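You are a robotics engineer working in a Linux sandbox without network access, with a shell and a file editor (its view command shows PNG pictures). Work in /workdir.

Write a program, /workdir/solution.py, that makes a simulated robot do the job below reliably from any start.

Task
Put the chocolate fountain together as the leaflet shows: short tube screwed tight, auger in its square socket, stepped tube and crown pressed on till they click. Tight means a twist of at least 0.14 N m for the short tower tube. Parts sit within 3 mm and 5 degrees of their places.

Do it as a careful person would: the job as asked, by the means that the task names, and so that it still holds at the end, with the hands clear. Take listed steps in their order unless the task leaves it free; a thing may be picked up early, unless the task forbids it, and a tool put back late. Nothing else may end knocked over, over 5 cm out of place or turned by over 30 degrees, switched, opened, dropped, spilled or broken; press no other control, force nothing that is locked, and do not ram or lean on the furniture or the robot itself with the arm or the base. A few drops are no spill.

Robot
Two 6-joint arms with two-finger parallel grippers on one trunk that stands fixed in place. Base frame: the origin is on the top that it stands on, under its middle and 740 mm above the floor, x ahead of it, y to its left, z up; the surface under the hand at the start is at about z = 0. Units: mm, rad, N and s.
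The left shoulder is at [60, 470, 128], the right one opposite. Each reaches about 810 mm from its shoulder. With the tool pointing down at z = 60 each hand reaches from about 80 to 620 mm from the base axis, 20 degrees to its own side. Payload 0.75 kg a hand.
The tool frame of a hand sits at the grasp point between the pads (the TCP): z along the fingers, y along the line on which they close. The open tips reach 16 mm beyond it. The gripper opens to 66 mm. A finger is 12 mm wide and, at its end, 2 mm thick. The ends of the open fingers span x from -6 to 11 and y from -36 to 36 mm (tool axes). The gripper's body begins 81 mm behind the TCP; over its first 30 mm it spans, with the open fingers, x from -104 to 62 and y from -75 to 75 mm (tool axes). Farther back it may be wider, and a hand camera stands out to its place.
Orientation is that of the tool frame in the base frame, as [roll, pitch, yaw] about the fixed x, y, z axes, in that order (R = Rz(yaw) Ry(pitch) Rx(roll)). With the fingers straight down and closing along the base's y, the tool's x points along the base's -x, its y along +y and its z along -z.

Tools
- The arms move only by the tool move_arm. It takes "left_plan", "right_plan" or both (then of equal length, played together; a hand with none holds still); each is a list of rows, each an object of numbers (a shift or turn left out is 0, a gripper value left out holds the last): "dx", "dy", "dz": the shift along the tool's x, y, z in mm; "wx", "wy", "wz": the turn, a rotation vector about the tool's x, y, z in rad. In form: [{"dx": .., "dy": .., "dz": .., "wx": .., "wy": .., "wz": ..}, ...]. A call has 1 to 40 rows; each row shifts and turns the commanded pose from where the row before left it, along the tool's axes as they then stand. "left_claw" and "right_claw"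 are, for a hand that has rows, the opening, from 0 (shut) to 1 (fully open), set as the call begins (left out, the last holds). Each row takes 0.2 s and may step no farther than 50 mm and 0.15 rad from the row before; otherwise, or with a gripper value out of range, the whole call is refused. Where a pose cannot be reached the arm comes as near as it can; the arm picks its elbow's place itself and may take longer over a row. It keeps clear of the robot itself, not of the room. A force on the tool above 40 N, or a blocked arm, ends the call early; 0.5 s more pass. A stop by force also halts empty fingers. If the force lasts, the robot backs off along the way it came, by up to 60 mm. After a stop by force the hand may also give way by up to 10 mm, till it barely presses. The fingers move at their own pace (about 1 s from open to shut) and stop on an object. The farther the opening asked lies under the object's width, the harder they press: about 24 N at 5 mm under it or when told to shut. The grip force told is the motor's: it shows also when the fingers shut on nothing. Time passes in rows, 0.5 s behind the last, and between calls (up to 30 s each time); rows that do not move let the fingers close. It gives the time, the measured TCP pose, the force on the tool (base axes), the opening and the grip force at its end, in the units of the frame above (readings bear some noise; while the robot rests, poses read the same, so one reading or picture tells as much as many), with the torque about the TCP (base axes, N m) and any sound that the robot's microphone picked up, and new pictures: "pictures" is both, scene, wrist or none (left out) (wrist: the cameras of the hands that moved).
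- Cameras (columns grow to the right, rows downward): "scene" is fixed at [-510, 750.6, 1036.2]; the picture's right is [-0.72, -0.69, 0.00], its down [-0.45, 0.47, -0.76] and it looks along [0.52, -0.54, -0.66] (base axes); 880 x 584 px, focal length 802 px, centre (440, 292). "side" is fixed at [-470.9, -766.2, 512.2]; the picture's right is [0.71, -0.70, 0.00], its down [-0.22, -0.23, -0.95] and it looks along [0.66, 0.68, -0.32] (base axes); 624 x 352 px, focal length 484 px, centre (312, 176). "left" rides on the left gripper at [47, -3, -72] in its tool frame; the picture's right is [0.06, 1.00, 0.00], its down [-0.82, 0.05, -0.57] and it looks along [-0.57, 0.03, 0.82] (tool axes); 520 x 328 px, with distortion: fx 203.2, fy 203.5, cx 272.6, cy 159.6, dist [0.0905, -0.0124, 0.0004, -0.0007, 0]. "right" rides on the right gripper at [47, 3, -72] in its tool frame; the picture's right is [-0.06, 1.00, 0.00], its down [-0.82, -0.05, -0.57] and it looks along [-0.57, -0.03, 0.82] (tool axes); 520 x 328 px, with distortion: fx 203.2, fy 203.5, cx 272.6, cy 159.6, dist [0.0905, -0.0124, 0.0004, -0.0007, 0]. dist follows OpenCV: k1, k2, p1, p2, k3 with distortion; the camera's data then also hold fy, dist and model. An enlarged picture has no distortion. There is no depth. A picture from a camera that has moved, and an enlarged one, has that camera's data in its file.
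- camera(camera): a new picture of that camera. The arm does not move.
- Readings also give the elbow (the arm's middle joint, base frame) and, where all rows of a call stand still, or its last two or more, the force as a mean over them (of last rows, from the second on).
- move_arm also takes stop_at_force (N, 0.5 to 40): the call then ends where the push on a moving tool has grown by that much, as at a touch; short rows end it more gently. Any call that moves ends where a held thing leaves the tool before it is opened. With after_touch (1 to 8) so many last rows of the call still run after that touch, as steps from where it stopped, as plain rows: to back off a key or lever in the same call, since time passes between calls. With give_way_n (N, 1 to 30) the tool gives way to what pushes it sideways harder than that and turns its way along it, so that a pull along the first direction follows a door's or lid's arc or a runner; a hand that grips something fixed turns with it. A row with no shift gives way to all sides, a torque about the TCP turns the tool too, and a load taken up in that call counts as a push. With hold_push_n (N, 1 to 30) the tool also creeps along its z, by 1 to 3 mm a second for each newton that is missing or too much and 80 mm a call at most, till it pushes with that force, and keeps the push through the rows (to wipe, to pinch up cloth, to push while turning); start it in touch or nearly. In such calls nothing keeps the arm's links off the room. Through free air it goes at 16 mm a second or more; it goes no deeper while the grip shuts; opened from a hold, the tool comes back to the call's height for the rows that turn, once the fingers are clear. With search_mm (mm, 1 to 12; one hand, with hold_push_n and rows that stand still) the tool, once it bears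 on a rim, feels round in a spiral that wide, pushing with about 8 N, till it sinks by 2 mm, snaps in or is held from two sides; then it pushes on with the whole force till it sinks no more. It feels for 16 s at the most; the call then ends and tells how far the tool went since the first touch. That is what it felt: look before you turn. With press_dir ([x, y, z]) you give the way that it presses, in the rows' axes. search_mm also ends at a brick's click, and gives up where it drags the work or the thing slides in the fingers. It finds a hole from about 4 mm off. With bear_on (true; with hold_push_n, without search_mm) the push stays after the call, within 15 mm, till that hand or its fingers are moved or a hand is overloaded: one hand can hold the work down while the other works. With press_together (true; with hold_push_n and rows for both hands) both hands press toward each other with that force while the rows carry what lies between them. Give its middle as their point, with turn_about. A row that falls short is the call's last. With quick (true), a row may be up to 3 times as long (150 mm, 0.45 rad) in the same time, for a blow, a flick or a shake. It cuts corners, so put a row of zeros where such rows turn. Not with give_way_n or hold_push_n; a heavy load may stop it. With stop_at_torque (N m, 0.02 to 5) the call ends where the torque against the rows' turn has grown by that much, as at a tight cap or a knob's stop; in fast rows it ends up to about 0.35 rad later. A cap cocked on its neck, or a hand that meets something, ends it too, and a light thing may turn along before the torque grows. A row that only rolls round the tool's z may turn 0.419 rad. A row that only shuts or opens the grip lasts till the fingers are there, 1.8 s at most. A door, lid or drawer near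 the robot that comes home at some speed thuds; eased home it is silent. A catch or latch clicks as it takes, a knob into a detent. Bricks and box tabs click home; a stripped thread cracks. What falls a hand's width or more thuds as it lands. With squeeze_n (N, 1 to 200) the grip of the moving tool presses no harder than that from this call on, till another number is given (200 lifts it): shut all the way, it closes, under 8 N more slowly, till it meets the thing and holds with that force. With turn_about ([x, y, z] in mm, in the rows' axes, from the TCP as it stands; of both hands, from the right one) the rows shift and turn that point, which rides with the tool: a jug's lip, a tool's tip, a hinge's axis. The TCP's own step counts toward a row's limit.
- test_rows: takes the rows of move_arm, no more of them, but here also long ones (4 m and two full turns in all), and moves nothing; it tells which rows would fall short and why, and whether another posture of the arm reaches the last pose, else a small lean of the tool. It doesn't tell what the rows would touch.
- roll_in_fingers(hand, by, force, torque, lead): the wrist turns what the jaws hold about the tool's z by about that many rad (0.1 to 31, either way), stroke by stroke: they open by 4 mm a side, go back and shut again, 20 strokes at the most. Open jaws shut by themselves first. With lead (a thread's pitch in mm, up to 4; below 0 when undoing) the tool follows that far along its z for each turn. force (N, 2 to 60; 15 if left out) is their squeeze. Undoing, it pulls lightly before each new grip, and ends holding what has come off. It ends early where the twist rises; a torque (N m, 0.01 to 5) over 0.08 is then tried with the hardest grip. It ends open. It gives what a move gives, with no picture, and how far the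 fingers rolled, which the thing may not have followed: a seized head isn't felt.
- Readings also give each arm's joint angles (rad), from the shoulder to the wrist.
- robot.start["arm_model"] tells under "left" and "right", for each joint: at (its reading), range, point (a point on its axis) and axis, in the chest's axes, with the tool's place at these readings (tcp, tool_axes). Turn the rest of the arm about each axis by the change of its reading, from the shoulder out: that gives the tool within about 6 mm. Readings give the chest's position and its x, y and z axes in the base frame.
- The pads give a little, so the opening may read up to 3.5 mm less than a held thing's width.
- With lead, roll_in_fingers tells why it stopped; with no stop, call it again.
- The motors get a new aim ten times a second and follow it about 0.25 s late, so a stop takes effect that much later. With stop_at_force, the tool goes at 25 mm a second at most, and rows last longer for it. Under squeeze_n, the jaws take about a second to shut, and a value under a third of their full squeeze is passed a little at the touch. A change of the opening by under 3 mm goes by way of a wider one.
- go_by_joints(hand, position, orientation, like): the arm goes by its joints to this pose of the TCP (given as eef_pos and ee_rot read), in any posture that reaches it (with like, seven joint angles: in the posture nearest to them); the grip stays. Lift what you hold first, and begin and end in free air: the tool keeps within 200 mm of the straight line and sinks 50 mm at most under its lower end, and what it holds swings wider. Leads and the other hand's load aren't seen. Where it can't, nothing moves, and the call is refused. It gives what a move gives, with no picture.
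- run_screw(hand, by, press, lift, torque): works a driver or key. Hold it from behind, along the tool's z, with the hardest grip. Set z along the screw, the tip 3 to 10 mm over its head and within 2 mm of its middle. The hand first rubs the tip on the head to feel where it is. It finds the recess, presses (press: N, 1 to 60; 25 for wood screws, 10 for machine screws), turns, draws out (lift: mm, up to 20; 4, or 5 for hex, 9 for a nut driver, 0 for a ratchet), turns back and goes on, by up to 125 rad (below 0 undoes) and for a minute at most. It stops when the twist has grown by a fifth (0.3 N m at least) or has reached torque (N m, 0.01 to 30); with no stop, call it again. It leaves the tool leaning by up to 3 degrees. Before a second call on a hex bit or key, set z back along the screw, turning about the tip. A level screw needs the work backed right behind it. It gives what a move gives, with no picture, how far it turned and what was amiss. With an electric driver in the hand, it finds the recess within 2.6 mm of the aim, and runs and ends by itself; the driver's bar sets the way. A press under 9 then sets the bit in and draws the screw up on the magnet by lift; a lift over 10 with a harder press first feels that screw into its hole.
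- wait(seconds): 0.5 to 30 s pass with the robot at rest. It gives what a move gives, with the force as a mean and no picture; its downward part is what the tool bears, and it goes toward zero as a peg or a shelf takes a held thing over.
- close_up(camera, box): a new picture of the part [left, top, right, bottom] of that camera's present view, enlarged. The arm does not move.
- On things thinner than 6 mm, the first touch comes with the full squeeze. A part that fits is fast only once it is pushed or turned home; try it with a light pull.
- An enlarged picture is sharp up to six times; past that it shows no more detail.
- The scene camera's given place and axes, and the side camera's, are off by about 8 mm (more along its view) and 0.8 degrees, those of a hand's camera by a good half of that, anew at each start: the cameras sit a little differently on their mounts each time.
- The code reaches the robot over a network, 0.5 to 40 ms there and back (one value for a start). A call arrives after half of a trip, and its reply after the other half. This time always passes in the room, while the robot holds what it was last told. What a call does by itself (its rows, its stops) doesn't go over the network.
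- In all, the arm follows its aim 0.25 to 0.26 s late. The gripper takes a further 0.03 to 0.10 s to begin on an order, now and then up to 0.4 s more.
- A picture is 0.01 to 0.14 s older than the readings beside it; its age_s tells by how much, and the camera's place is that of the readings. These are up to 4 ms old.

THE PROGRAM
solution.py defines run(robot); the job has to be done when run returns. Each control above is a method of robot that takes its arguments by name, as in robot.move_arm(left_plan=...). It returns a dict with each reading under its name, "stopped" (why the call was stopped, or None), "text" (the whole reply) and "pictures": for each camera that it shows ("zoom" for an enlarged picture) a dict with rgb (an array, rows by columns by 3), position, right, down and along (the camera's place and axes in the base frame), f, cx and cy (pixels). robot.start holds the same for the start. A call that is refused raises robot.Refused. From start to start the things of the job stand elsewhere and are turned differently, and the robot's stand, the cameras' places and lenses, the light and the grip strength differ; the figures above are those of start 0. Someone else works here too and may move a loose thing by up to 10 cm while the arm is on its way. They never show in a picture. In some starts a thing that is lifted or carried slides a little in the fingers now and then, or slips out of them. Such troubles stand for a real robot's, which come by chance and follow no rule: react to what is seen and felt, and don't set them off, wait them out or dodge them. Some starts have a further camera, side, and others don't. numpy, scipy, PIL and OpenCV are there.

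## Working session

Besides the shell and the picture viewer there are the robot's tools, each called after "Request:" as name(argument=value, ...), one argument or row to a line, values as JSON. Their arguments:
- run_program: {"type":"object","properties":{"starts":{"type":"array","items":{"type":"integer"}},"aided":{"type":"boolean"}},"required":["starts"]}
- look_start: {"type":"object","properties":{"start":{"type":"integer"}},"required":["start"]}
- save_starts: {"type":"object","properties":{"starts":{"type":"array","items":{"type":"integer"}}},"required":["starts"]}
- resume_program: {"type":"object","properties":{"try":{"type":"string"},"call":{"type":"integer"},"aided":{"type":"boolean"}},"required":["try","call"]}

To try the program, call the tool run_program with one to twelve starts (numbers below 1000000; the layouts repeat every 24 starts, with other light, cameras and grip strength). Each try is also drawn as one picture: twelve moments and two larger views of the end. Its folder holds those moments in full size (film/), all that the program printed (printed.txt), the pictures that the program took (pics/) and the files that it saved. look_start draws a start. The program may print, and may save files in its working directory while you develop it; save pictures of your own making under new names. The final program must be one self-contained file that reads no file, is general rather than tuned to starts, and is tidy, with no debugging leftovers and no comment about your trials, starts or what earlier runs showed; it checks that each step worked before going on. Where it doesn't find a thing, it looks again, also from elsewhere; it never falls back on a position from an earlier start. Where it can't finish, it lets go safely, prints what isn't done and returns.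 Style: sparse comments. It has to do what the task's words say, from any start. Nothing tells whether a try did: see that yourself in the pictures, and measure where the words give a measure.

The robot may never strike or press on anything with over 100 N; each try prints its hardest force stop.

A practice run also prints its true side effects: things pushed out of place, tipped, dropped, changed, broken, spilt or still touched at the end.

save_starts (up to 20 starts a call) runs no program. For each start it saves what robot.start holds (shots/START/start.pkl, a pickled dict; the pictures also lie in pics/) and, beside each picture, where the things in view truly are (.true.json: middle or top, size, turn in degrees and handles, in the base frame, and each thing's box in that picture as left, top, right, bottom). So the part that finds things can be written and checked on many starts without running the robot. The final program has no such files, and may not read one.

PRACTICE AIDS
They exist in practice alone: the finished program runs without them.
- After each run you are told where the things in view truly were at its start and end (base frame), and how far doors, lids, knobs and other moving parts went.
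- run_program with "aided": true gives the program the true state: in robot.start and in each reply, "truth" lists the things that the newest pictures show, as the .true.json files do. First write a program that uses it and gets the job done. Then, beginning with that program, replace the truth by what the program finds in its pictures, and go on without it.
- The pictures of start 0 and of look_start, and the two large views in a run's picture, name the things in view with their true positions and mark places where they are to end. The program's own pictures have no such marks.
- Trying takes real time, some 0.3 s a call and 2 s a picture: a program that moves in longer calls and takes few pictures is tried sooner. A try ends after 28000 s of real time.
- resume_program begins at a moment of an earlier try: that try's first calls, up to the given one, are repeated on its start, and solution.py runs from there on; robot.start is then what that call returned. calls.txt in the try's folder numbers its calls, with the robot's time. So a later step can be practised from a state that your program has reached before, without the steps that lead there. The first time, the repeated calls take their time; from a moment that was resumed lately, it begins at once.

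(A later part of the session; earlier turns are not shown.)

```bash
cd /workdir/dev; cat h_task.py dbg.py x4.py
```

```text
# ---------------------------------------------------------------- the job

class Step:
    """How a part is held and where it goes. A gate is (part, height on it, height on the held part, play)."""

    def __init__(self, name, height, width, pitches, seat, *gates):
        self.name, self.height, self.width, self.seat, self.gates = name, height, width, seat, gates
        self.pitches = np.array(pitches) * DEG


STEPS = [
    Step('short tube', 43, 50, [0], 78, ('base', 94, 0, 0.4)),
    Step('auger', 180, 11.5, [25, 35, 45], 78, ('short tube', 75, 0, 5), ('base', 94, 0, 0.3)),
    Step('large tier', 36, 52, [58], 106.2, ('auger', 191, 26.8, 8), ('short tube', 75, 26.8, 0.4)),
    Step('stepped tube', 55, 40, [35, 45], 141, ('auger', 191, 0, 5), ('auger', 163, 0, 1), ('short tube', 75, 0, 0.4)),
    Step('middle tier', 32, 47, [40, 30, 50], 154.2, ('auger', 191, 22.8, 8), ('stepped tube', 112, 22.8, 1.5),
         ('stepped tube', 74, 22.8, 0.4)),
    Step('small tier', 28, 42, [25, 35, 45], 196.2, ('auger', 191, 18.8, 8), ('stepped tube', 112, 18.8, 0.4)),
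    Step('crown', 26, 54, [25, 35, 45], 239, ('auger', 191, 0, 5), ('stepped tube', 112, 0, 0.4)),
]
PAD = np.array([2.7, 0, 9])


class Job:
    def __init__(self, cell):
        self.cell, self.model, self.parts = cell, cell.model, cell.parts
        self.tower = ['base']

    def top(self):
        return max(self.cell.frame(self.parts[n]).p[2] + SHAPES[n].height for n in self.tower)

    def grip(self, step, foot, az, pitch):
        """The tool's pose that holds the part, upright with its foot at that place."""
        R = attitude(az, pitch)
        return foot + step.height * UP - R @ PAD, R

    def shaft(self, arm, step, foot, az, pitch, rise, solids):
        """The cost and the top posture of an upright way down to that grip; None if blocked or out of reach."""
        p, R = self.grip(step, foot, az, pitch)
        path = []
        for z in np.linspace(rise, 0, 3):
            path.append(arm.posture(p + z * UP, R, path[-1] if path else None))
            if path[-1] is None or arm.chain.room(path[-1]) < 0.1:
                return None
        gap = min(self.cell.clearance(arm, q, solids, 66) for q in path)
        if gap < 4 or abs(path[-1] - path[0]).max() > 1.2:
            return None
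        room = min(arm.chain.room(q) for q in path)
        return 30 / min(gap, 25) + 0.2 / room + norm(path[-1] - path[0]), path[0]

    def plan(self, step):
        """The arm, the pitch and the headings for taking the part and setting it on the tower."""
        part, base = self.parts[step.name], self.cell.frame(self.parts['base'])
        at, seat = self.cell.frame(part), base.p + step.seat * UP
        solids = self.cell.solids([part] + [self.parts['stand']] * (step.name == 'auger'))
        rest = self.cell.solids([part] + [self.parts[n] for n in self.tower])
        options, ways = [], np.arange(-12, 12) * 15 * DEG
        for arm in self.cell.arms.values():
            if norm(at.p - arm.chain.shoulder) > 780:
                continue
            for k, pitch in enumerate(step.pitches):
                places = [(to, self.shaft(arm, step, seat, to, pitch, self.top() + 15 - seat[2], rest))
                          for to in arm.chain.bearing(seat) + ways[9:16]]
                places = [(to, *way) for to, way in places if way]
                for az in (arm.chain.bearing(seat) - rotvec(base.R @ at.R.T)[2] + ways) if places else ():
                    pick = self.shaft(arm, step, at.p, az, pitch, self.rise(step), solids)
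                    for to, cost, q in places if pick else ():
                        if part.shape.round or abs(wrap(az + rotvec(base.R @ at.R.T)[2] - to, np.pi / 2)) < 0.01:
                            options.append((pick[0] + cost + 0.3 * k + 0.3 * norm(q - pick[1]) + 0.2 * abs(q[5]), arm, pitch, az, to))
        return min(options, key=lambda o: o[0])[1:] if options else None

    def rise(self, step):
        return SHAPES[step.name].height - step.height + 35

    def renew(self, name, mm, rad):
        """Replaces a part's pose by a new unknown, which starts from the old one."""
        old = self.parts[name]
        self.parts[name] = self.model.body(old.shape, *self.model.local(old), np.r_[np.ones(3) * mm, np.ones(3) * rad], old.hand)
        if old.hand:
            self.cell.arms[old.hand].held = self.parts[name]
        return self.parts[name]

    def take(self, step, arm, pitch, az):
        cell, part = self.cell, self.parts[step.name]
        p, R = self.grip(step, cell.frame(part).p, az, pitch)
        cell.travel(arm, arm.posture(p + self.rise(step) * UP, R), claw=66)
        cell.look(arm.hand, part)
        foot = cell.frame(part)
        p, R = self.grip(step, foot.p + (foot.R[:, 2] - UP) * step.height, az, pitch)
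        arm.settle(p + (self.rise(step) - 15) * UP, R, 1.5, 2)
        arm.slide(p + 5 * UP, R)
        arm.settle(p, R, 0.6, 2)
        cell.look(arm.hand, part)
        arm.call([{'dx': 0.}] * 5, claw=0)
        f, (p, R, _) = cell.frame(part), arm.pose()
        print('grip', arm.width, arm.grip, 'part in tool', R.T @ (f.p + step.height * f.R[:, 2] - p))
        arm.held = self.parts[step.name] = self.model.body(part.shape, R.T @ (f.p - p), R.T @ f.R, [1.5, 1.5, 1.5, .02, .03, .02], arm.hand)
        arm.slide(p + self.rise(step) * UP, R)
        cell.look(arm.hand, arm.held)

    def post(self, arm, target):
        """Sends the free arm to watch the target."""
        az = arm.chain.bearing(target)
        for back, up, side in ((210, 90, 0), (250, 120, 0), (230, 100, .4), (230, 100, -.4), (300, 150, 0)):
            q = self.cell.aim(arm, target - back * heading(az + side) + up * UP, target)
            if q is not None and self.cell.clearance(arm, q, self.cell.solids() + self.cell.other(arm).solids()) > 25:
                return self.cell.travel(arm, q)
        raise Trouble('no place to watch from')

    def over(self, arm, gate, above, nominal):
        """The tool's pose that holds the part upright on the gate's axis, that far above the gate."""
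        name, high, low, _ = gate
        target, (p, R) = self.cell.frame(self.parts[name]), self.model.local(arm.held)
        axes = turn(swing(nominal @ R[:, 2], UP)) @ nominal
        if not arm.held.shape.round:
            base = self.cell.frame(self.parts['base'])
            axes = turn(UP * wrap(rotvec(base.R @ (axes @ R).T)[2], np.pi / 2)) @ axes
        return target.p + high * target.R[:, 2] + above * UP - axes @ (p + low * R[:, 2]), axes

    def insert(self, step, arm, pitch, az):
        cell, watcher = self.cell, self.cell.other(arm)
        base = cell.frame(self.parts['base'])
        self.post(watcher, base.p + UP * (self.top() + step.seat) / 2)
        for name in {'base'} | {g[0] for g in step.gates}:
            cell.look(watcher.hand, self.parts[name])
        nominal = attitude(az, pitch)
        first = step.gates[0]
        hover = self.top() + 15 - base.p[2] - cell.frame(self.parts[first[0]]).p[2] - first[1] + first[2]
        cell.travel(arm, arm.posture(*self.over(arm, first, hover, nominal)))
        for gate in step.gates:
            for above in (8, 2.5) if gate[3] < 2 else (8,):
                arm.slide(*self.over(arm, gate, above + 2, nominal))
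                if above == 8:
                    for camera in HANDS:
                        cell.look(camera, arm.held)
                    cell.look(arm.hand, self.parts[gate[0]])
                    f = cell.frame(arm.held); snap(cell, watcher.hand, f.p, 50, 'foot'); snap(cell, arm.hand, tag='own')
                arm.settle(*self.over(arm, gate, above, nominal), gate[3])
            p, R = self.over(arm, gate, -4, nominal)
            arm.slide(p, R, 2)
            print('gate', gate, 'short by', arm.pose()[0] - p)
        p, R = self.over(arm, gate, 0, nominal)
        p = p + UP * (base.p[2] + step.seat - cell.frame(self.parts[gate[0]]).p[2] - gate[1] + gate[2])
        if step.name == 'short tube':
            r = cell.call('roll_in_fingers', hand=arm.hand, by=30, force=20, torque=0.2, lead=3)
            print(r['text'], arm.pose()[0] - p)
        else:
            arm.slide(p - 2 * UP, R, 4)
            print('seat short by', arm.pose()[0] - p)
            if step.name in ('stepped tube', 'crown'):
                for k in range(5):
                    arm.drive(arm.straight(arm.pose()[0] - 3 * UP, R), ) if k == 0 else arm.call([dict(zip(('dx', 'dy', 'dz'), (R.T @ -UP * 2.5).tolist()))] + [{'dx': 0.}] * 2)
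                    print('press', k, arm.pose()[0] - p, arm.force)
                    if arm.force[2] > 30: break
                arm.call([dict(zip(('dx', 'dy', 'dz'), (R.T @ UP * (2.5 * k + 3)).tolist()))] + [{'dx': 0.}] * 2)
        for camera in HANDS:
            cell.look(camera, self.renew(step.name, 2, .03) if camera == 'left' else arm.held)
        f = cell.frame(arm.held)
        print('held at', f.p - base.p, np.degrees(swing(UP, f.R[:, 2])))
        arm.call([{'dx': 0.}] * 5, claw=66)
        arm.held = None
        self.parts[step.name] = self.model.body(SHAPES[step.name], f.p, f.R, [1, 1, 3, .02, .02, .05])
        self.tower.append(step.name)
        p, R, _ = arm.pose()
        arm.slide(p * [1, 1, 0] + UP * (self.top() + 30), R)
        for camera in HANDS:
            cell.look(camera, self.parts[step.name])
        f = cell.frame(self.parts[step.name])
        print('PLACED', step.name, f.p - base.p, np.degrees(swing(UP, f.R[:, 2])))


# ---- development only
import pickle, time, os
np.set_printoptions(precision=2, suppress=True, linewidth=170)
SHOTS = []
_fit_shape = fit_shape
def fit_shape(pic, shape, t0, R0, cov, screens=()):
    t = time.process_time()
    fit = _fit_shape(pic, shape, t0, R0, cov, screens)
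    SHOTS.append(dict(pic=pic, t0=t0, R0=R0, cov=cov, fit=fit, dt=time.process_time() - t, screens=screens, shape=shape))
    return fit
def overlay(pic, fit, scale=1.5):
    im = cv2.resize(pic.rgb[:, :, ::-1], None, fx=scale, fy=scale, interpolation=cv2.INTER_CUBIC)
    if fit is not None:
        for (u, v), q in zip(fit.uv, fit.support):
            cv2.circle(im, (int(round(((u + .5) * scale - .5) * 16)), int(round(((v + .5) * scale - .5) * 16))), 14, (0, 255, 0) if q > .2 else (255, 0, 255), -1, cv2.LINE_AA, 4)
    return im
RECORD = []
_look = Cell.look
def look(self, camera, body, *a, **k):
    n = len(SHOTS)
    name = ([m for m, s in SHAPES.items() if s is body.shape] + ['?'])[0]
    fit = _look(self, camera, body, *a, **k)
    if len(SHOTS) > n:
        s = SHOTS.pop(); f = s['fit']; i = len(RECORD)
        os.makedirs('fits', exist_ok=True)
        cv2.imwrite(f'fits/{i:03d}_{camera}_{name.replace(" ", "")}.jpg', overlay(s['pic'], f), [1, 88])
        c = self.frame(self.model.cameras[camera]); b = self.frame(body); pic = s['pic']
        RECORD.append(dict(camera=camera, name=name, hand=body.hand, data=dict(rgb=pic.rgb, f=pic.f[0], cx=pic.c[0] + .5, cy=pic.c[1] + .5), t0=s['t0'], R0=s['R0'], cov=s['cov'], cam=(c.p, c.R), body=(b.p, b.R), ok=fit is not None,
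                           fit=f and (f.t, f.R, f.quality), arms={h: (a.q, a.width, a.pose()[:2]) for h, a in self.arms.items()},
                           screens=[(SOLID_NAMES.get(id(sh)), p, R) for sh, p, R in s['screens']]))
        msg = f'  look {i} {camera} {name}{"*" if body.hand else ""} d={norm(s["t0"]):.0f} f={pic.f[0]:.0f} {s["dt"]:.1f}s'
        if f is not None:
            msg += f' q={f.quality:.2f} n={len(f.uv)} moved {f.t - s["t0"]} {np.degrees(norm(swing(f.R[:, 2], s["R0"][:, 2]))):.2f}deg'
        if fit is not None:
            e, _ = self.model.misfit(self.model.sightings[-1]); msg += f' left {e[:3]} chi {e @ self.model.sightings[-1][-1] @ e:.1f}'
        else: msg += ' REJECTED'
        print(msg)
    else: print(f'  look {camera} {name}: not in view')
    return fit
Cell.look = look
SOLID_NAMES = {id(s): f'SHAPES[{n!r}]' for n, s in SHAPES.items()}
for n in ('FINGERS[0]', 'FINGERS[1]', 'GRIPPER', 'FOREARM', 'UPPER_ARM', 'ARM_FOOT', 'MAST', 'MAST_FOOT'): SOLID_NAMES[id(eval(n))] = n
_drive = Arm.drive
def drive(self, path, **k):
    q0 = self.q; r = _drive(self, path, **k); p, R, _ = self.pose(); p1, R1, _ = self.pose(path[-1])
    print(f'  t={r["time_s"]:.1f} {self.hand} {len(path)} rows -> {p} err {p - p1} rot {np.degrees(rotvec(R @ R1.T))} dq {(1000 * (self.q - path[-1])).round(1)} F {self.force} w {self.width} g {self.grip} {r["stopped"] or ""}')
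    return r
Arm.drive = drive
_call = Cell.call
NCALL = [0]
def call(self, name, **k):
    r = _call(self, name, **k)
    extra = [l for l in r['text'].split('\n') if not l.startswith(('time_s', 'left_', 'right_', 'chest')) and 'joints allow' not in l]
    if extra: print('    >', name, {a: b for a, b in k.items() if 'plan' not in a}, ' | '.join(extra)[:400], {a: b for a, b in r.items() if not a.startswith(('time_s', 'left_', 'right_', 'chest', 'text', 'pictures', 'truth', 'stopped')) and 'joints allow' not in a})
    return r
Cell.call = call
def snap(cell, camera, P=None, rad=None, tag=''):
    c = cell.frame(cell.model.cameras[camera]); lens = cell.lenses[camera]
    if P is None: d = cell.robot.camera(camera=camera)['pictures'][camera]
    else:
        t = c.R.T @ (P - c.p); uv = lens.pixel(t); size = np.array([lens.w, lens.h]); half = np.maximum(lens.f[0] * rad / t[2], size / 12)
        try: d = cell.robot.close_up(camera=camera, box=np.r_[np.maximum(uv - half, 0), np.minimum(uv + half, size)].round().astype(int).tolist())['pictures']['zoom']
        except cell.robot.Refused as e: print('refused', tag, e); return
    os.makedirs('snaps', exist_ok=True); cv2.imwrite(f'snaps/{len(RECORD):03d}_{tag}.png', d['rgb'][..., ::-1])
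    RECORD.append(dict(camera=camera, name=tag, snap=True, data=d, cam=(c.p, c.R), arms={h: (a.q, a.width, a.pose()[:2]) for h, a in cell.arms.items()}, parts={n: (cell.frame(b).p, cell.frame(b).R) for n, b in cell.parts.items()}))
def save_record(cell):
    pickle.dump(dict(record=RECORD, x=cell.model.x, cams={n: cell.model.local(b) for n, b in cell.model.cameras.items()}, parts={n: (cell.frame(b).p, cell.frame(b).R) for n, b in cell.parts.items()}), open('record.pkl', 'wb'))
    for h in HANDS:
        x = cell.model.x[cell.model.errors[h]]; print(h, 'dq', np.degrees(x[:6]), 'dp', x[6:], 'cam', cell.model.local(cell.model.cameras[h])[0], np.degrees(cell.model.x[cell.model.cameras[h].index[3:]]))
    print('cpu', time.process_time())
TRUE = {'base': 'fountain base', 'large tier': 'large fountain tier', 'middle tier': 'middle fountain tier', 'small tier': 'small fountain tier', 'crown': 'fountain crown', 'short tube': 'short tower tube', 'stepped tube': 'stepped tower tube', 'stand': 'auger stand', 'auger': 'fountain auger'}


def calibrate(cell, arm):
    base = cell.parts['base']
    target = cell.frame(base).p + 100 * UP
    az = arm.chain.bearing(target)
    for k, (back, side, z, spin) in enumerate([(230, 0, 420, 0), (60, 90, 380, -1.3), (220, 120, 400, -2.6), (300, -40, 330, -0.3), (90, -100, 400, 1.4), (200, -130, 390, 2.6), (130, 0, 330, 0)]):
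        eye = target * [1, 1, 0] - back * heading(az) + side * heading(az + np.pi / 2) + z * UP
        q = cell.aim(arm, eye, target, spin)
        if q is None: print('no posture', k); continue
        cell.travel(arm, q)
        cell.look(arm.hand, base)
def park(cell, arm):
    cell.travel(arm, arm.posture(arm.chain.shoulder + [230, 0, 230], attitude(0, 0.3)))
def run(robot):
    cell = Cell(robot); L, R = cell.arms['left'], cell.arms['right']
    try:
        T = {t['name']: t for t in robot.start['truth']}
        for n, tn in TRUE.items():
            t = T[tn]; cell.parts[n] = cell.model.body(SHAPES[n], [*t['centre'][:2], t['foot_top_z'][0]], turn(UP * t['yaw'] * DEG * (n in('stand', 'auger'))), [1, 1, .1, .001, .001, .02] if n != 'auger' else [1, 1, .2, .01, .01, .03])
        for a in (L, R):
            a.drive(a.sweep(a.q, a.q + [0, -.25, 0, 0, 0, 0])); park(cell, a)
        for a in (L, R):
            calibrate(cell, a); cell.look(a.hand, cell.parts['base'], shape=SOCKET); park(cell, a)
        job = Job(cell)
        for step in STEPS:
            t = time.process_time(); arm, pitch, az, to = job.plan(step)
            print('=====', step.name, arm.hand, np.degrees([pitch, az, to]), time.process_time() - t)
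            job.take(step, arm, pitch, az)
            job.insert(step, arm, pitch, to)
            for a in (arm, cell.other(arm)): park(cell, a)
    finally: save_record(cell)
```

```bash
cd /workdir; ls runs/006_start0 runs/006_start0/snaps; sed -n '/===== short/,$p' runs/006_start0/printed.txt | cut -c1-220 | head -150
```

```text
runs/006_start0:
calls.txt
film
film.png
fits
pics
printed.txt
record.pkl
snaps
solution.py

runs/006_start0/snaps:
022_foot.png
023_own.png
035_foot.png
036_own.png
040_foot.png
041_own.png
054_foot.png
055_own.png
058_foot.png
059_own.png
071_foot.png
072_own.png
075_foot.png
076_own.png
080_foot.png
081_own.png
094_foot.png
095_own.png
098_foot.png
099_own.png
103_foot.png
104_own.png
116_foot.png
117_own.png
120_foot.png
121_own.png
135_foot.png
136_own.png
140_foot.png
141_own.png
===== short tube right [ 0.   32.94 62.97] 0.4749648029999989
  t=84.5 right 12 rows -> [ 449.34 -217.63  115.6 ] err [ 2.08  1.9  -3.4 ] rot [-0.17 -0.04  0.43] dq [ 2.2 12.8 -8.5 -3.  -3.3 -4.6] F [-10.5  -8.8  -2.3] w 66.0 g 0.0 
  look 15 right short tube d=184 f=503 0.8s q=0.00 n=728 moved [-0.18 -0.05 -0.04] 0.01deg REJECTED
  t=86.4 right 1 rows -> [ 447.24 -218.51  103.63] err [-0.02  1.02 -0.37] rot [0.27 0.14 0.05] dq [-0.4  1.8 -1.5  5.4 -0.8 -2.6] F [2.7 2.4 3. ] w 66.0 g 0.1 
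  t=87.9 right 4 rows -> [ 447.38 -220.9    58.25] err [ 0.12 -1.37  1.25] rot [-0.14  0.07 -0.22] dq [-2.1 -2.1 -1.  -1.5  5.6  2.4] F [1.9 0.7 4.3] w 66.0 g 0.0 
  t=88.8 right 1 rows -> [ 446.67 -219.21   51.58] err [-0.59  0.32 -0.42] rot [-0.16  0.14 -0.01] dq [ 1.8  1.8 -1.4 -1.2  3.2  2.4] F [2.8 1.6 4.3] w 66.0 g 0.1 
  t=89.8 right 1 rows -> [ 446.89 -219.4    50.03] err [-0.37  0.13 -1.97] rot [ 0.13 -0.05  0.12] dq [ 0.1  0.7  6.1  1.6 -8.8 -2.6] F [ 8.8  7.5 -1.7] w 66.0 g 0.0 
  look 16 right short tube d=121 f=304 0.8s q=0.02 n=620 moved [-1.5   1.69  0.67] 0.11deg REJECTED
grip 0.0 18.7 part in tool [ 1.62 -0.14  7.11]
  t=94.7 right 5 rows -> [ 445.9  -220.89  113.88] err [-0.39 -0.89 -3.23] rot [-0.36  0.59 -0.06] dq [-1.3  8.  -1.4  0.4  5.5 -0.3] F [-0.7  0.  -6.2] w 0.0 g 19.0 
  look 17 right short tube* d=122 f=510 0.3s q=0.02 n=94 moved [0.35 2.43 0.4 ] 3.19deg REJECTED
  t=98.5 left 13 rows -> [238.79 106.68 157.73] err [-5.35 -1.5  -2.12] rot [ 0.35  0.08 -1.48] dq [  8.    1.7   3.1  28.9   2.  -40.8] F [-0.9 -1.7  4.8] w 66.0 g 0.0 
  look 18 left base d=277 f=462 0.3s q=0.73 n=435 moved [ 0.48 -0.44 -0.25] 0.10deg left [ 0.01 -0.   -0.01] chi 0.4
  t=101.7 right 10 rows -> [297.58   2.3  169.45] err [-2.89  0.77  0.34] rot [-0.15 -0.48 -0.11] dq [ 8.8 -4.8  7.3 -8.6 -3.9  9.7] F [ -9.1 -18.5  -6.5] w 0.0 g 19.0 
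  t=102.9 right 2 rows -> [306.01   1.23 157.01] err [ 5.54 -0.3   2.9 ] rot [ 0.37 -0.36 -0.49] dq [ -8.6   4.1 -16.9  -2.8   4.2  -0.3] F [3.7 9.4 4.4] w 0.0 g 18.7 
  look 19 left short tube* d=226 f=1220 0.5s q=0.02 n=382 moved [0.52 0.07 0.21] 1.08deg REJECTED
  look 20 right short tube* d=122 f=510 0.2s q=0.02 n=103 moved [0.38 1.97 0.81] 2.83deg REJECTED
  look 21 right base d=224 f=248 0.1s q=0.73 n=184 moved [ 0.05  0.18 -0.33] 0.07deg left [ 0.01  0.05 -0.07] chi 0.2
  t=105.0 right 1 rows -> [297.92   2.43 146.06] err [-2.55  0.9  -6.05] rot [-0.37  0.34  0.55] dq [ 4.2  5.3 10.9  2.4 -7.7 -5.3] F [ 8.  18.1  3. ] w 0.0 g 19.4 
  t=105.9 right 1 rows -> [302.23   0.29 150.88] err [ 1.76 -1.24 -1.23] rot [-0.52 -0.17 -0.27] dq [-1.5  5.1 -4.9 -6.8  6.6  2.7] F [-2.1 -2.9 -5.4] w 0.0 g 19.0 
  t=106.8 right 1 rows -> [300.49   1.95 151.1 ] err [ 0.01  0.42 -1.01] rot [ 0.16 -0.07  0.15] dq [ 0.3 -1.6  6.1  0.1 -7.6 -2.3] F [ 7.2 14.7  1.1] w 0.0 g 18.8 
  t=107.8 right 1 rows -> [298.59   1.5  153.2 ] err [-1.88 -0.03  1.09] rot [0.07 0.42 0.19] dq [ 0.5 -1.9 -0.2  7.2  4.3 -2.3] F [ -5.7 -13.5  -5.6] w 0.0 g 18.7 
  t=108.7 right 1 rows -> [302.57   0.41 148.32] err [ 2.09 -1.12 -0.29] rot [-0.16 -0.36 -0.29] dq [-1.9 -0.7  2.3 -7.  -1.9  2.7] F [-5.  -9.6 -2.4] w 0.0 g 19.0 
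  t=109.6 right 1 rows -> [300.65   2.93 146.85] err [0.17 1.4  0.23] rot [0.48 0.1  0.08] dq [-1.1 -0.1 -0.6  5.3 -6.1 -2.3] F [4.  8.9 3.2] w 0.0 g 18.6 
  t=110.5 right 1 rows -> [298.87  -0.67 146.35] err [-1.6  -2.2  -0.26] rot [-0.84  0.11 -0.02] dq [ 2.7  0.5  0.1 -4.7 13.4  2.7] F [-3.7 -9.1 -2.1] w 0.0 g 19.0 
  t=111.5 right 1 rows -> [300.94   4.06 147.45] err [0.47 2.53 0.83] rot [ 0.67 -0.46 -0.04] dq [  2.1  -1.6   0.1  -2.  -12.6   2.7] F [ 8.9 19.9  3.8] w 0.0 g 18.6 
  t=112.4 right 1 rows -> [300.15  -0.47 146.74] err [-0.33 -2.    0.12] rot [-0.2   0.56 -0.18] dq [-3.8 -2.2  3.6  7.1  6.2 -0.3] F [-1.6 -1.7 -0.6] w 0.0 g 19.2 
  t=113.9 right 4 rows -> [302.11   2.69 143.98] err [1.64 1.16 3.87] rot [ 0.28 -0.57  0.33] dq [  0.7   0.7 -14.1  -6.7   4.5  -5.2] F [2.7 3.8 4.1] w 0.0 g 19.2 
gate ('base', 94, 0, 0.4) short by [1.64 1.16 3.87]
    > roll_in_fingers {'hand': 'right', 'by': 30, 'force': 20, 'torque': 0.2, 'lead': 3} fingers rolled: 0.0 | strokes: 0 | stopped: the jaws are shut, and hold nothing {'fingers rolled': 0.0, 'strokes': 0}
time_s: 116.0
left_eef_pos: [236.0, 105.8, 155.2]
left_ee_rot: [-3.105, 0.74, 2.063]
left_ft_force: [-0.4, 1.5, 1.5]
left_mean force: [-0.42, 0.74, 1.48]
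left_wrist_torque: [0.04, 0.03, 0.01]
left_grip_width: 66.0
left_grasp_force: 0.0
left_joint angles: [1.115, -0.195, 0.0, 2.22, 0.033, 0.379, -0.005]
left_elbow: [59.9, 470.0, 434.0]
right_eef_pos: [299.0, 10.2, 144.5]
right_ee_rot: [-3.112, 0.044, -2.018]
right_ft_force: [0.6, 1.4, 3.1]
right_mean force: [0.9, 1.47, 2.91]
right_wrist_torque: [0.0, 0.06, -0.06]
right_grip_width: 0.0
right_grasp_force: 18.4
right_joint angles: [1.119, 0.646, 0.0, 0.885, -0.03, 1.569, -0.005]
right_elbow: [159.0, -265.2, 331.9]
chest position: [0.0, 0.1, 128.2]
chest axes: [[1.0, 0.0, 0.0], [0.0, 1.0, 0.0], [0.0, 0.0, 1.0]]
fingers rolled: 0.0
strokes: 0
stopped: the jaws are shut, and hold nothing [ 1.57  1.12 15.54]
  look 24 left short tube* d=228 f=1218 0.5s q=0.04 n=542 moved [ 2.78 -7.19  0.15] 2.15deg REJECTED
  look 25 right short tube* d=122 f=492 0.5s q=0.03 n=398 moved [ 3.59 -2.79 -1.64] 4.22deg REJECTED
held at [ 2.09  1.32 93.53] [ 0.2  -0.64  0.  ]
  t=121.0 right 4 rows -> [301.78   3.07 202.72] err [0.31 0.47 4.19] rot [ 0.38 -0.34  0.04] dq [  0.8   0.3 -15.   -2.5   6.2  -0.6] F [ -9.3 -19.9  -8.6] w 66.0 g 0.0 
  look 26 left short tube d=228 f=1234 0.9s q=0.03 n=757 moved [-0.02 -7.32  1.59] 0.19deg REJECTED
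  look 27 right short tube d=178 f=515 0.7s q=0.04 n=782 moved [ 2.21  1.89 -2.22] 2.17deg REJECTED
PLACED short tube [ 2.09  1.32 93.53] [ 0.2  -0.64  0.  ]
  t=127.2 right 18 rows -> [ 288.09 -472.04  358.96] err [-2.01 -2.2   0.72] rot [ 1.33 -0.36  0.1 ] dq [-41.1  -8.7   4.3  35.4  -1.  -28.5] F [5.1 2.1 8. ] w 66.0 g 0.0 
  t=130.6 left 13 rows -> [287.52 472.54 358.83] err [-2.26  2.33  0.73] rot [-0.85 -0.3   0.92] dq [-25.2  -9.    4.1  17.   -0.2  -1.6] F [ 0.1 -0.7 -6.5] w 66.0 g 0.0 
===== auger right [35.   44.94 62.97] 2.860721013000001
  t=136.2 right 10 rows -> [ 130.19 -271.91  240.52] err [ 0.28 -1.83  0.59] rot [0.08 0.22 0.02] dq [-5.5 -8.   0.6  6.2  2.3 -7.7] F [1.3 3.9 5.7] w 66.0 g 0.1 
  look 28 right auger d=274 f=704 0.2s q=0.48 n=140 moved [ 0.55  0.05 -1.99] 0.28deg left [ 0.01  0.17 -0.13] chi 0.4
  t=137.7 right 2 rows -> [ 130.3  -269.21  221.96] err [ 0.38  0.83 -3.02] rot [-0.75  0.03 -0.14] dq [-5.9 11.9  1.6  3.3 -2.1 -2.8] F [1.5 1.  5.7] w 66.0 g 0.0 
  t=138.6 right 1 rows -> [ 129.8  -271.15  226.76] err [-0.13 -1.1   1.79] rot [ 0.75 -0.05 -0.14] dq [  7.7 -11.3   2.3  -6.7   1.6  11.2] F [ 2.4  0.4 -4.6] w 66.0 g 0.0 
  t=139.8 right 2 rows -> [ 130.15 -270.19  197.  ] err [ 0.22 -0.14 -1.98] rot [-0.48 -0.25  0.16] dq [ 0.9  4.6  3.7 -2.4 -0.3 -2. ] F [ 0.4 -0.1  4.4] w 66.0 g 0.1 
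  t=140.7 right 1 rows -> [ 130.23 -270.58  195.8 ] err [ 0.31 -0.53  1.82] rot [0.45 0.   0.09] dq [-1.3 -8.6 -0.5  0.1 -0.1 -3.4] F [-1.4  0.4  1.8] w 66.0 g 0.1 
  t=141.7 right 1 rows -> [ 129.81 -269.46  191.78] err [-0.11  0.58 -2.19] rot [-0.68  0.01  0.02] dq [-2.4 10.9 -0.3  2.9 -0.4 -3.4] F [ 0.5 -0.2  2.2] w 66.0 g 0.1 
  look 29 right auger d=227 f=381 0.2s q=0.55 n=302 moved [ 0.03 -0.33  0.68] 0.08deg left [ 0.01 -0.15  0.27] chi 1.1
grip 10.4 23.8 part in tool [ 0.86 -0.84  6.68]
  t=145.9 right 4 rows -> [ 127.4  -270.02  235.54] err [-1.77 -0.69 -1.48] rot [-0.16  0.46  0.42] dq [-0.2 -3.3  3.4 10.8 -1.9 -7. ] F [-0.1 -3.2 -6.9] w 10.4 g 23.7 
  look 30 right auger* d=226 f=333 0.3s q=0.55 n=239 moved [-0.23  0.03  0.71] 0.39deg left [-0.01  0.    0.02] chi 0.0
  t=149.8 left 13 rows -> [239.24 107.71 187.94] err [-5.22 -1.04 -4.24] rot [ 0.32  0.51 -0.6 ] dq [10.8  3.2  7.6  7.8 -1.7 -3. ] F [-0.3 -2.2  4.6] w 66.0 g 0.1 
  look 31 left short tube d=241 f=1213 0.8s q=0.06 n=759 moved [ 0.2  -2.89 -0.64] 1.22deg REJECTED
  look 32 left base d=298 f=478 0.4s q=0.69 n=460 moved [-0.12  0.33  0.18] 0.08deg left [-0.01 -0.    0.01] chi 0.2
  t=154.2 right 10 rows -> [306.    -2.01 366.74] err [ 6.44 -0.07 -2.9 ] rot [-0.58  0.3  -0.46] dq [-12.   20.  -24.8   2.5  16.1  -3.8] F [ -7.7 -14.6 -12.8] w 10.4 g 24.3 
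  t=155.1 right 1 rows -> [299.02   0.83 363.39] err [-0.61  2.76 -1.26] rot [-0.29 -0.36  0.04] dq [  7.2   9.8 -10.9 -10.2   2.9   2.5] F [ 8.6 16.3 11.7] w 10.4 g 24.2 
  look 33 left auger* d=213 f=436 0.2s q=0.50 n=480 moved [-0.41  0.07  0.13] 0.15deg left [0.   0.05 0.14] chi 0.3
  look 34 right auger* d=227 f=376 0.2s q=0.51 n=269 moved [-0.29 -0.14 -0.21] 0.04deg left [-0.14 -0.07 -0.11] chi 1.7
  look right short tube: not in view
  t=158.3 right 7 rows -> [299.92  -2.16 349.96] err [ 0.09 -0.46 -0.61] rot [ 0.08  0.67 -0.15] dq [-4.5  1.  -1.  10.6  4.   2.4] F [ 6.6 15.7 10.4] w 10.4 g 23.8 
gate ('short tube', 75, 0, 5) short by [ 0.09 -0.46 -0.61]
  t=159.9 right 4 rows -> [299.93  -2.42 290.33] err [ 0.86 -0.05  0.34] rot [-0.13 -0.32  0.04] dq [ 0.3  1.2 -2.5 -5.2  1.  -1.6] F [ 6.7 13.5  6.6] w 10.4 g 25.0 
  look 37 left auger* d=237 f=441 0.2s q=0.55 n=383 moved [ 0.05 -0.3   0.21] 0.07deg left [ 0.03 -0.02  0.07] chi 0.3
  look 38 right auger* d=227 f=379 0.2s q=0.51 n=275 moved [-0.24 -0.09 -0.18] 0.06deg left [-0.15 -0.05 -0.11] chi 1.6
  look 39 right base d=327 f=636 0.1s q=0.68 n=106 moved [-0.02 -0.37  0.19] 0.07deg left [-0.01 -0.27  0.21] chi 0.5
  t=162.2 right 1 rows -> [297.39  -1.77 287.57] err [-1.55  0.58 -0.56] rot [0.41 0.04 0.2 ] dq [  1.5  -4.9  10.9   4.6 -12.1  -1.2] F [ 7.4 13.1  6.4] w 10.4 g 23.6 
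  t=163.1 right 1 rows -> [298.42  -4.03 289.41] err [-0.52 -1.68  1.28] rot [-0.15 -0.14  0.06] dq [ 0.5 -5.   2.1 -2.8  4.1 -1.2] F [ -5.5 -10.3  -8.3] w 10.4 g 24.1 
  t=164.2 right 1 rows -> [299.13  -1.04 289.3 ] err [0.19 1.31 1.17] rot [0.44 0.02 0.06] dq [-0.8  0.7 -2.4  4.5 -5.2 -1.3] F [ -5.1 -10.1  -6.1] w 10.4 g 23.8 
  t=165.2 right 1 rows -> [298.99  -3.44 287.91] err [ 0.05 -1.09 -0.22] rot [-0.35  0.17 -0.1 ] dq [-0.8  0.9 -3.1 -0.5  9.   0.7] F [4.2 7.6 3.1] w 10.4 g 24.0 
  t=166.1 right 1 rows -> [298.43  -0.68 283.14] err [-0.52  1.68 -1.5 ] rot [ 0.12 -0.13  0.06] dq [ 3.1  2.2  3.1 -2.4 -8.   2.4] F [ 5.7 12.8  5.9] w 10.4 g 23.8 
  t=167.0 right 1 rows -> [299.11  -2.58 281.27] err [ 0.18 -0.23 -1.37] rot [-0.2   0.01  0.15] dq [-0.7  1.   2.1  0.8  0.  -3.9] F [ 5.9 13.8  5.1] w 10.4 g 23.4 
  t=168.0 right 1 rows -> [299.88  -3.8  281.26] err [ 0.94 -1.45 -1.38] rot [-0.47  0.13 -0.36] dq [-1.3  1.7 -0.9 -4.4  7.6  5.1] F [ 0.5 -2.3 -6.6] w 10.4 g 23.4 
  t=168.9 right 1 rows -> [298.31  -1.36 284.43] err [-0.63  0.99  1.8 ] rot [ 0.37 -0.19  0.19] dq [ 1.6 -1.7 -0.9  0.9 -4.7 -1.9] F [ 5.9 10.7  4.5] w 10.4 g 24.3 
  t=169.8 right 1 rows -> [299.63  -4.12 282.92] err [ 0.69 -1.76  0.28] rot [-0.28 -0.14 -0.23] dq [-0.6 -2.4  1.1 -6.1  4.6  3.1] F [1.6 5.1 4.2] w 10.4 g 23.8 
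  t=171.4 right 4 rows -> [299.08  -1.46 276.16] err [0.14 0.9  0.03] rot [0.35 0.13 0.19] dq [-2.2  0.2  1.2  8.  -6.1 -5.6] F [1.8 4.9 4.7] w 10.4 g 23.9 
gate ('base', 94, 0, 0.3) short by [0.14 0.89 0.03]
  t=172.9 right 4 rows -> [298.73  -1.4  263.08] err [-0.21  0.95  0.95] rot [ 0.05 -0.07  0.24] dq [ 0.6  2.1 -5.5  1.8  2.1 -4.3] F [ 6.8 13.3  5.2] w 10.4 g 24.4 
seat short by [-0.21  0.95 -1.05]
  look 42 left auger* d=249 f=459 0.3s q=0.57 n=303 moved [-0.35  1.1   1.59] 0.70deg left [-0.    0.05  0.12] chi 0.1
  look 43 right auger* d=226 f=372 0.2s q=0.52 n=270 moved [ 0.03 -0.67  0.04] 0.15deg left [ 0.05 -0.32  0.07] chi 1.8
held at [ 0.38 -0.62 77.45] [-0.48 -0.23  0.  ]
  t=177.4 right 3 rows -> [296.42  -3.32 298.29] err [-2.73 -1.   -0.16] rot [0.12 0.48 0.24] dq [ 0.4 -6.8  9.1 10.  -0.6 -2.5] F [ -6.  -11.5  -8.1] w 65.6 g 0.0 
  look 44 left auger d=250 f=491 0.2s q=0.57 n=338 moved [ 0.28  0.21 -0.31] 0.32deg left [-0.01  0.03 -0.1 ] chi 0.1
  look 45 right auger d=260 f=614 0.2s q=0.56 n=186 moved [-0.06 -0.21 -0.23] 0.27deg left [ 0.01 -0.04 -0.08] chi 1.0
PLACED auger [ 0.49 -0.55 77.55] [-0.02 -0.12  0.  ]
  t=182.6 right 17 rows -> [ 287.22 -471.45  360.69] err [-2.92 -1.57  2.43] rot [ 1.28 -0.66 -0.29] dq [-34.5 -12.3   1.1  30.8   0.2 -16.4] F [3.5 2.2 5. ] w 65.6 g 0.1 
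  t=186.0 left 13 rows -> [289.69 472.85 359.45] err [-0.13  2.77  1.14] rot [-0.76 -0.2   0.56] dq [-28.1  -0.9  -2.9  18.5   0.5 -10.7] F [-0.5 -1.2 -6.5] w 66.0 g 0.0 
===== large tier left [  58.   -122.99 -107.9 ] 1.3699451180000004
  t=193.3 left 24 rows -> [357.16 215.1   83.59] err [-1.22 -3.11 -0.46] rot [ 0.22 -0.35 -0.63] dq [11.   1.2 -4.8 -4.4 -3.4  1. ] F [ 1.9 -0.3  4.2] w 66.0 g 0.0 
  look 46 left large tier d=124 f=413 0.3s q=0.48 n=464 moved [ 0.51  0.7  -1.4 ] 0.23deg left [-0.    0.07 -0.09] chi 1.4
  t=194.8 left 1 rows -> [358.76 218.85  68.75] err [-0.12 -0.06 -0.34] rot [ 0.01  0.36 -0.08] dq [-0.   3.8 -2.9 -0.2  4.7  3. ] F [ 1.8 -1.1  3.5] w 66.0 g 0.0 
  t=195.9 left 2 rows -> [359.2  219.22  48.02] err [ 0.32  0.31 -0.07] rot [0.15 0.08 0.06] dq [-0.5  0.3 -1.3 -1.8  0.2  3.6] F [ 2.3 -1.3  3. ] w 66.0 g 0.1 
  t=196.8 left 1 rows -> [358.03 219.08  43.37] err [-0.85  0.17  0.28] rot [-0.04 -0.27  0.21] dq [-0.1 -6.   8.6  3.  -6.5 -4.5] F [2.  0.6 3.4] w 66.0 g 0.1 
  t=197.8 left 1 rows -> [358.05 219.11  43.36] err [-0.83  0.19  0.28] rot [-0.14  0.1  -0.17] dq [-0.3 -0.1  1.3  0.2  3.4 -2.5] F [-8.5  2.5  2.5] w 66.0 g 0.1 
  look 47 left large tier d=105 f=246 0.1s q=0.51 n=114 moved [ 0.22 -0.06 -0.03] 0.11deg left [ 0.1  -0.04 -0.02] chi 1.5
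grip 51.2 23.6 part in tool [ 4.75 -0.07  9.73]
  t=201.4 left 3 rows -> [356.8  220.35  78.47] err [-1.92  1.86 -7.7 ] rot [ 0.84  0.66 -0.01] dq [-0.3 12.1  7.8 -8.7 -8.3 -0.1] F [-1.3  0.8 -8.4] w 51.2 g 23.6 
  look 48 left large tier* d=105 f=241 0.2s q=0.54 n=115 moved [ 0.08 -0.07 -0.25] 0.01deg left [-0. -0. -0.] chi 0.0
  t=205.1 right 12 rows -> [ 238.66 -120.58  256.98] err [ 1.49 -2.14 -3.86] rot [-0.97 -0.49  0.26] dq [-2.7  2.   5.9 -9.1  3.5 -8.9] F [1.6 0.8 5.6] w 65.6 g 0.0 
  look 49 right short tube d=279 f=1155 0.7s q=0.14 n=694 moved [ 2.37 -3.12 -0.29] 2.24deg REJECTED
  look 50 right base d=346 f=510 0.2s q=0.76 n=375 moved [-0.57  0.06 -0.3 ] 0.08deg left [-0.01  0.12 -0.17] chi 0.5
  look 51 right auger d=288 f=615 0.2s q=0.58 n=399 moved [ 0.18  0.63 -0.14] 0.05deg left [ 0.05  0.23 -0.08] chi 1.7
  t=212.1 left 21 rows -> [302.39   6.38 330.63] err [0.66 1.21 1.4 ] rot [ 0.15 -0.29  0.53] dq [ 0.  -6.6  2.3 -9.2 -5.4  8. ] F [ 1.2 -0.2  3.3] w 50.8 g 23.0 
  t=213.4 left 3 rows -> [301.83   4.94 296.08] err [ 0.14 -0.14 -1.05] rot [-0.09  0.02 -0.  ] dq [-0.3  0.5  3.7  3.2 -2.5 -4.8] F [ 2.4 -1.9  4.6] w 50.8 g 23.4 
  look 52 left large tier* d=105 f=248 0.1s q=0.65 n=260 moved [-0.05 -0.36 -0.26] 0.13deg left [-0.03 -0.15 -0.14] chi 4.6
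  look 53 right large tier* d=212 f=665 0.2s q=0.69 n=205 moved [-0.55  0.61  0.45] 0.20deg left [-0.01  0.03  0.14] chi 0.7
  look left auger: not in view
  t=216.7 left 7 rows -> [301.86   5.17 283.79] err [0.42 0.36 0.54] rot [ 0.   -0.05 -0.23] dq [-1.9  1.9 -4.6 -0.3  6.1 -1.6] F [ 2.7 -0.9  3.8] w 50.8 g 23.2 
gate ('auger', 191, 26.8, 8) short by [0.42 0.37 0.54]
  t=218.6 left 6 rows -> [302.84   7.26 198.27] err [0.13 1.12 1.19] rot [-0.16 -0.15  0.31] dq [-1.1 -6.9  7.2  2.9 -5.4 -2.4] F [ 0.7 -1.3  2.9] w 50.8 g 23.5 
  look 56 left large tier* d=105 f=251 0.1s q=0.59 n=231 moved [-0.13 -0.27 -0.1 ] 0.22deg left [-0.09 -0.15 -0.06] chi 4.9
  look 57 right large tier* d=245 f=705 0.2s q=0.57 n=393 moved [ 0.86 -0.26 -0.24] 0.22deg left [ 0.26 -0.1  -0.01] chi 15.9
  look left short tube: not in view
  t=220.6 left 1 rows -> [302.72   6.97 194.39] err [-0.34  0.38 -0.97] rot [ 0.19  0.25 -0.02] dq [-0.3  1.1  0.7 -1.5  2.3  3.6] F [-8.2  8.6 -2.8] w 50.8 g 23.3 
  t=221.5 left 1 rows -> [303.28   6.27 195.53] err [ 0.22 -0.32  0.17] rot [ 0.01 -0.07 -0.06] dq [ 0.2  1.2 -2.7 -1.6  0.8  0.6] F [-2.5  2.4 -3.5] w 50.8 g 22.8 
  t=222.4 left 1 rows -> [303.81   6.25 194.55] err [ 0.75 -0.34 -0.81] rot [-0.09 -0.19  0.11] dq [-0.1  1.4  1.1  2.4 -4.5 -5.4] F [ 7.  -6.8  0.9] w 50.8 g 22.9 
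  t=223.4 left 1 rows -> [301.68   7.46 194.81] err [-1.38  0.87 -0.55] rot [ 0.47  0.4  -0.36] dq [-0.1  1.  -2.9 -8.5 10.6 10.5] F [-2.7  3.1 -5.9] w 50.8 g 23.1 
  t=224.3 left 1 rows -> [304.66   5.58 192.06] err [ 1.6  -1.01  0.2 ] rot [-0.3  -0.46  0.25] dq [ 0.3  0.9 -0.5  4.3 -8.7 -8.1] F [ 1.8 -1.   4. ] w 50.8 g 23.2 
  t=225.2 left 1 rows -> [301.62   7.41 187.63] err [-1.43  0.82 -2.23] rot [ 0.51  0.4  -0.23] dq [ 0.6  2.   1.2 -6.4  5.9  7.4] F [ 2.7 -1.9  3.3] w 50.8 g 23.2 
  t=226.2 left 1 rows -> [305.35   5.66 190.95] err [ 2.29 -0.93  1.08] rot [-0.46  0.01  0.41] dq [-2.4  2.1 -2.3  9.6 -4.6 -4.6] F [ 0.6 -1.1 -3.7] w 50.8 g 23.8 
  t=227.1 left 1 rows -> [301.69   6.84 188.84] err [-1.36  0.25 -1.02] rot [ 0.22  0.07 -0.41] dq [ 1.   1.5 -0.6 -4.1  5.7  0.4] F [ 8.4 -7.2 -2.1] w 50.8 g 23.2 
  t=228.0 left 1 rows -> [303.39   5.53 190.01] err [ 0.33 -1.06  0.15] rot [-0.37  0.07  0.14] dq [ 0.3  1.8  0.7  9.7 -3.3 -6.6] F [ 6.3 -8.8 -1. ] w 50.8 g 23.3 
  t=229.5 left 4 rows -> [303.57   6.87 181.9 ] err [ 0.52  0.28 -1.46] rot [0.34 0.09 0.2 ] dq [ 0.1  1.3  0.1 -5.2 -2.4  6.5] F [-2.1  0.4  2.5] w 50.8 g 22.5 
gate ('short tube', 75, 26.8, 0.4) short by [ 0.52  0.28 -1.46]
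  t=232.1 left 9 rows -> [304.13   6.8  150.4 ] err [1.21 0.23 0.87] rot [ 0.02 -0.27  0.13] dq [-1.1 -1.6 -1.7 -3.6 -2.3  1.5] F [-0.1 -0.9  3. ] w 50.8 g 23.2 
seat short by [ 1.07  0.22 -1.4 ]
```

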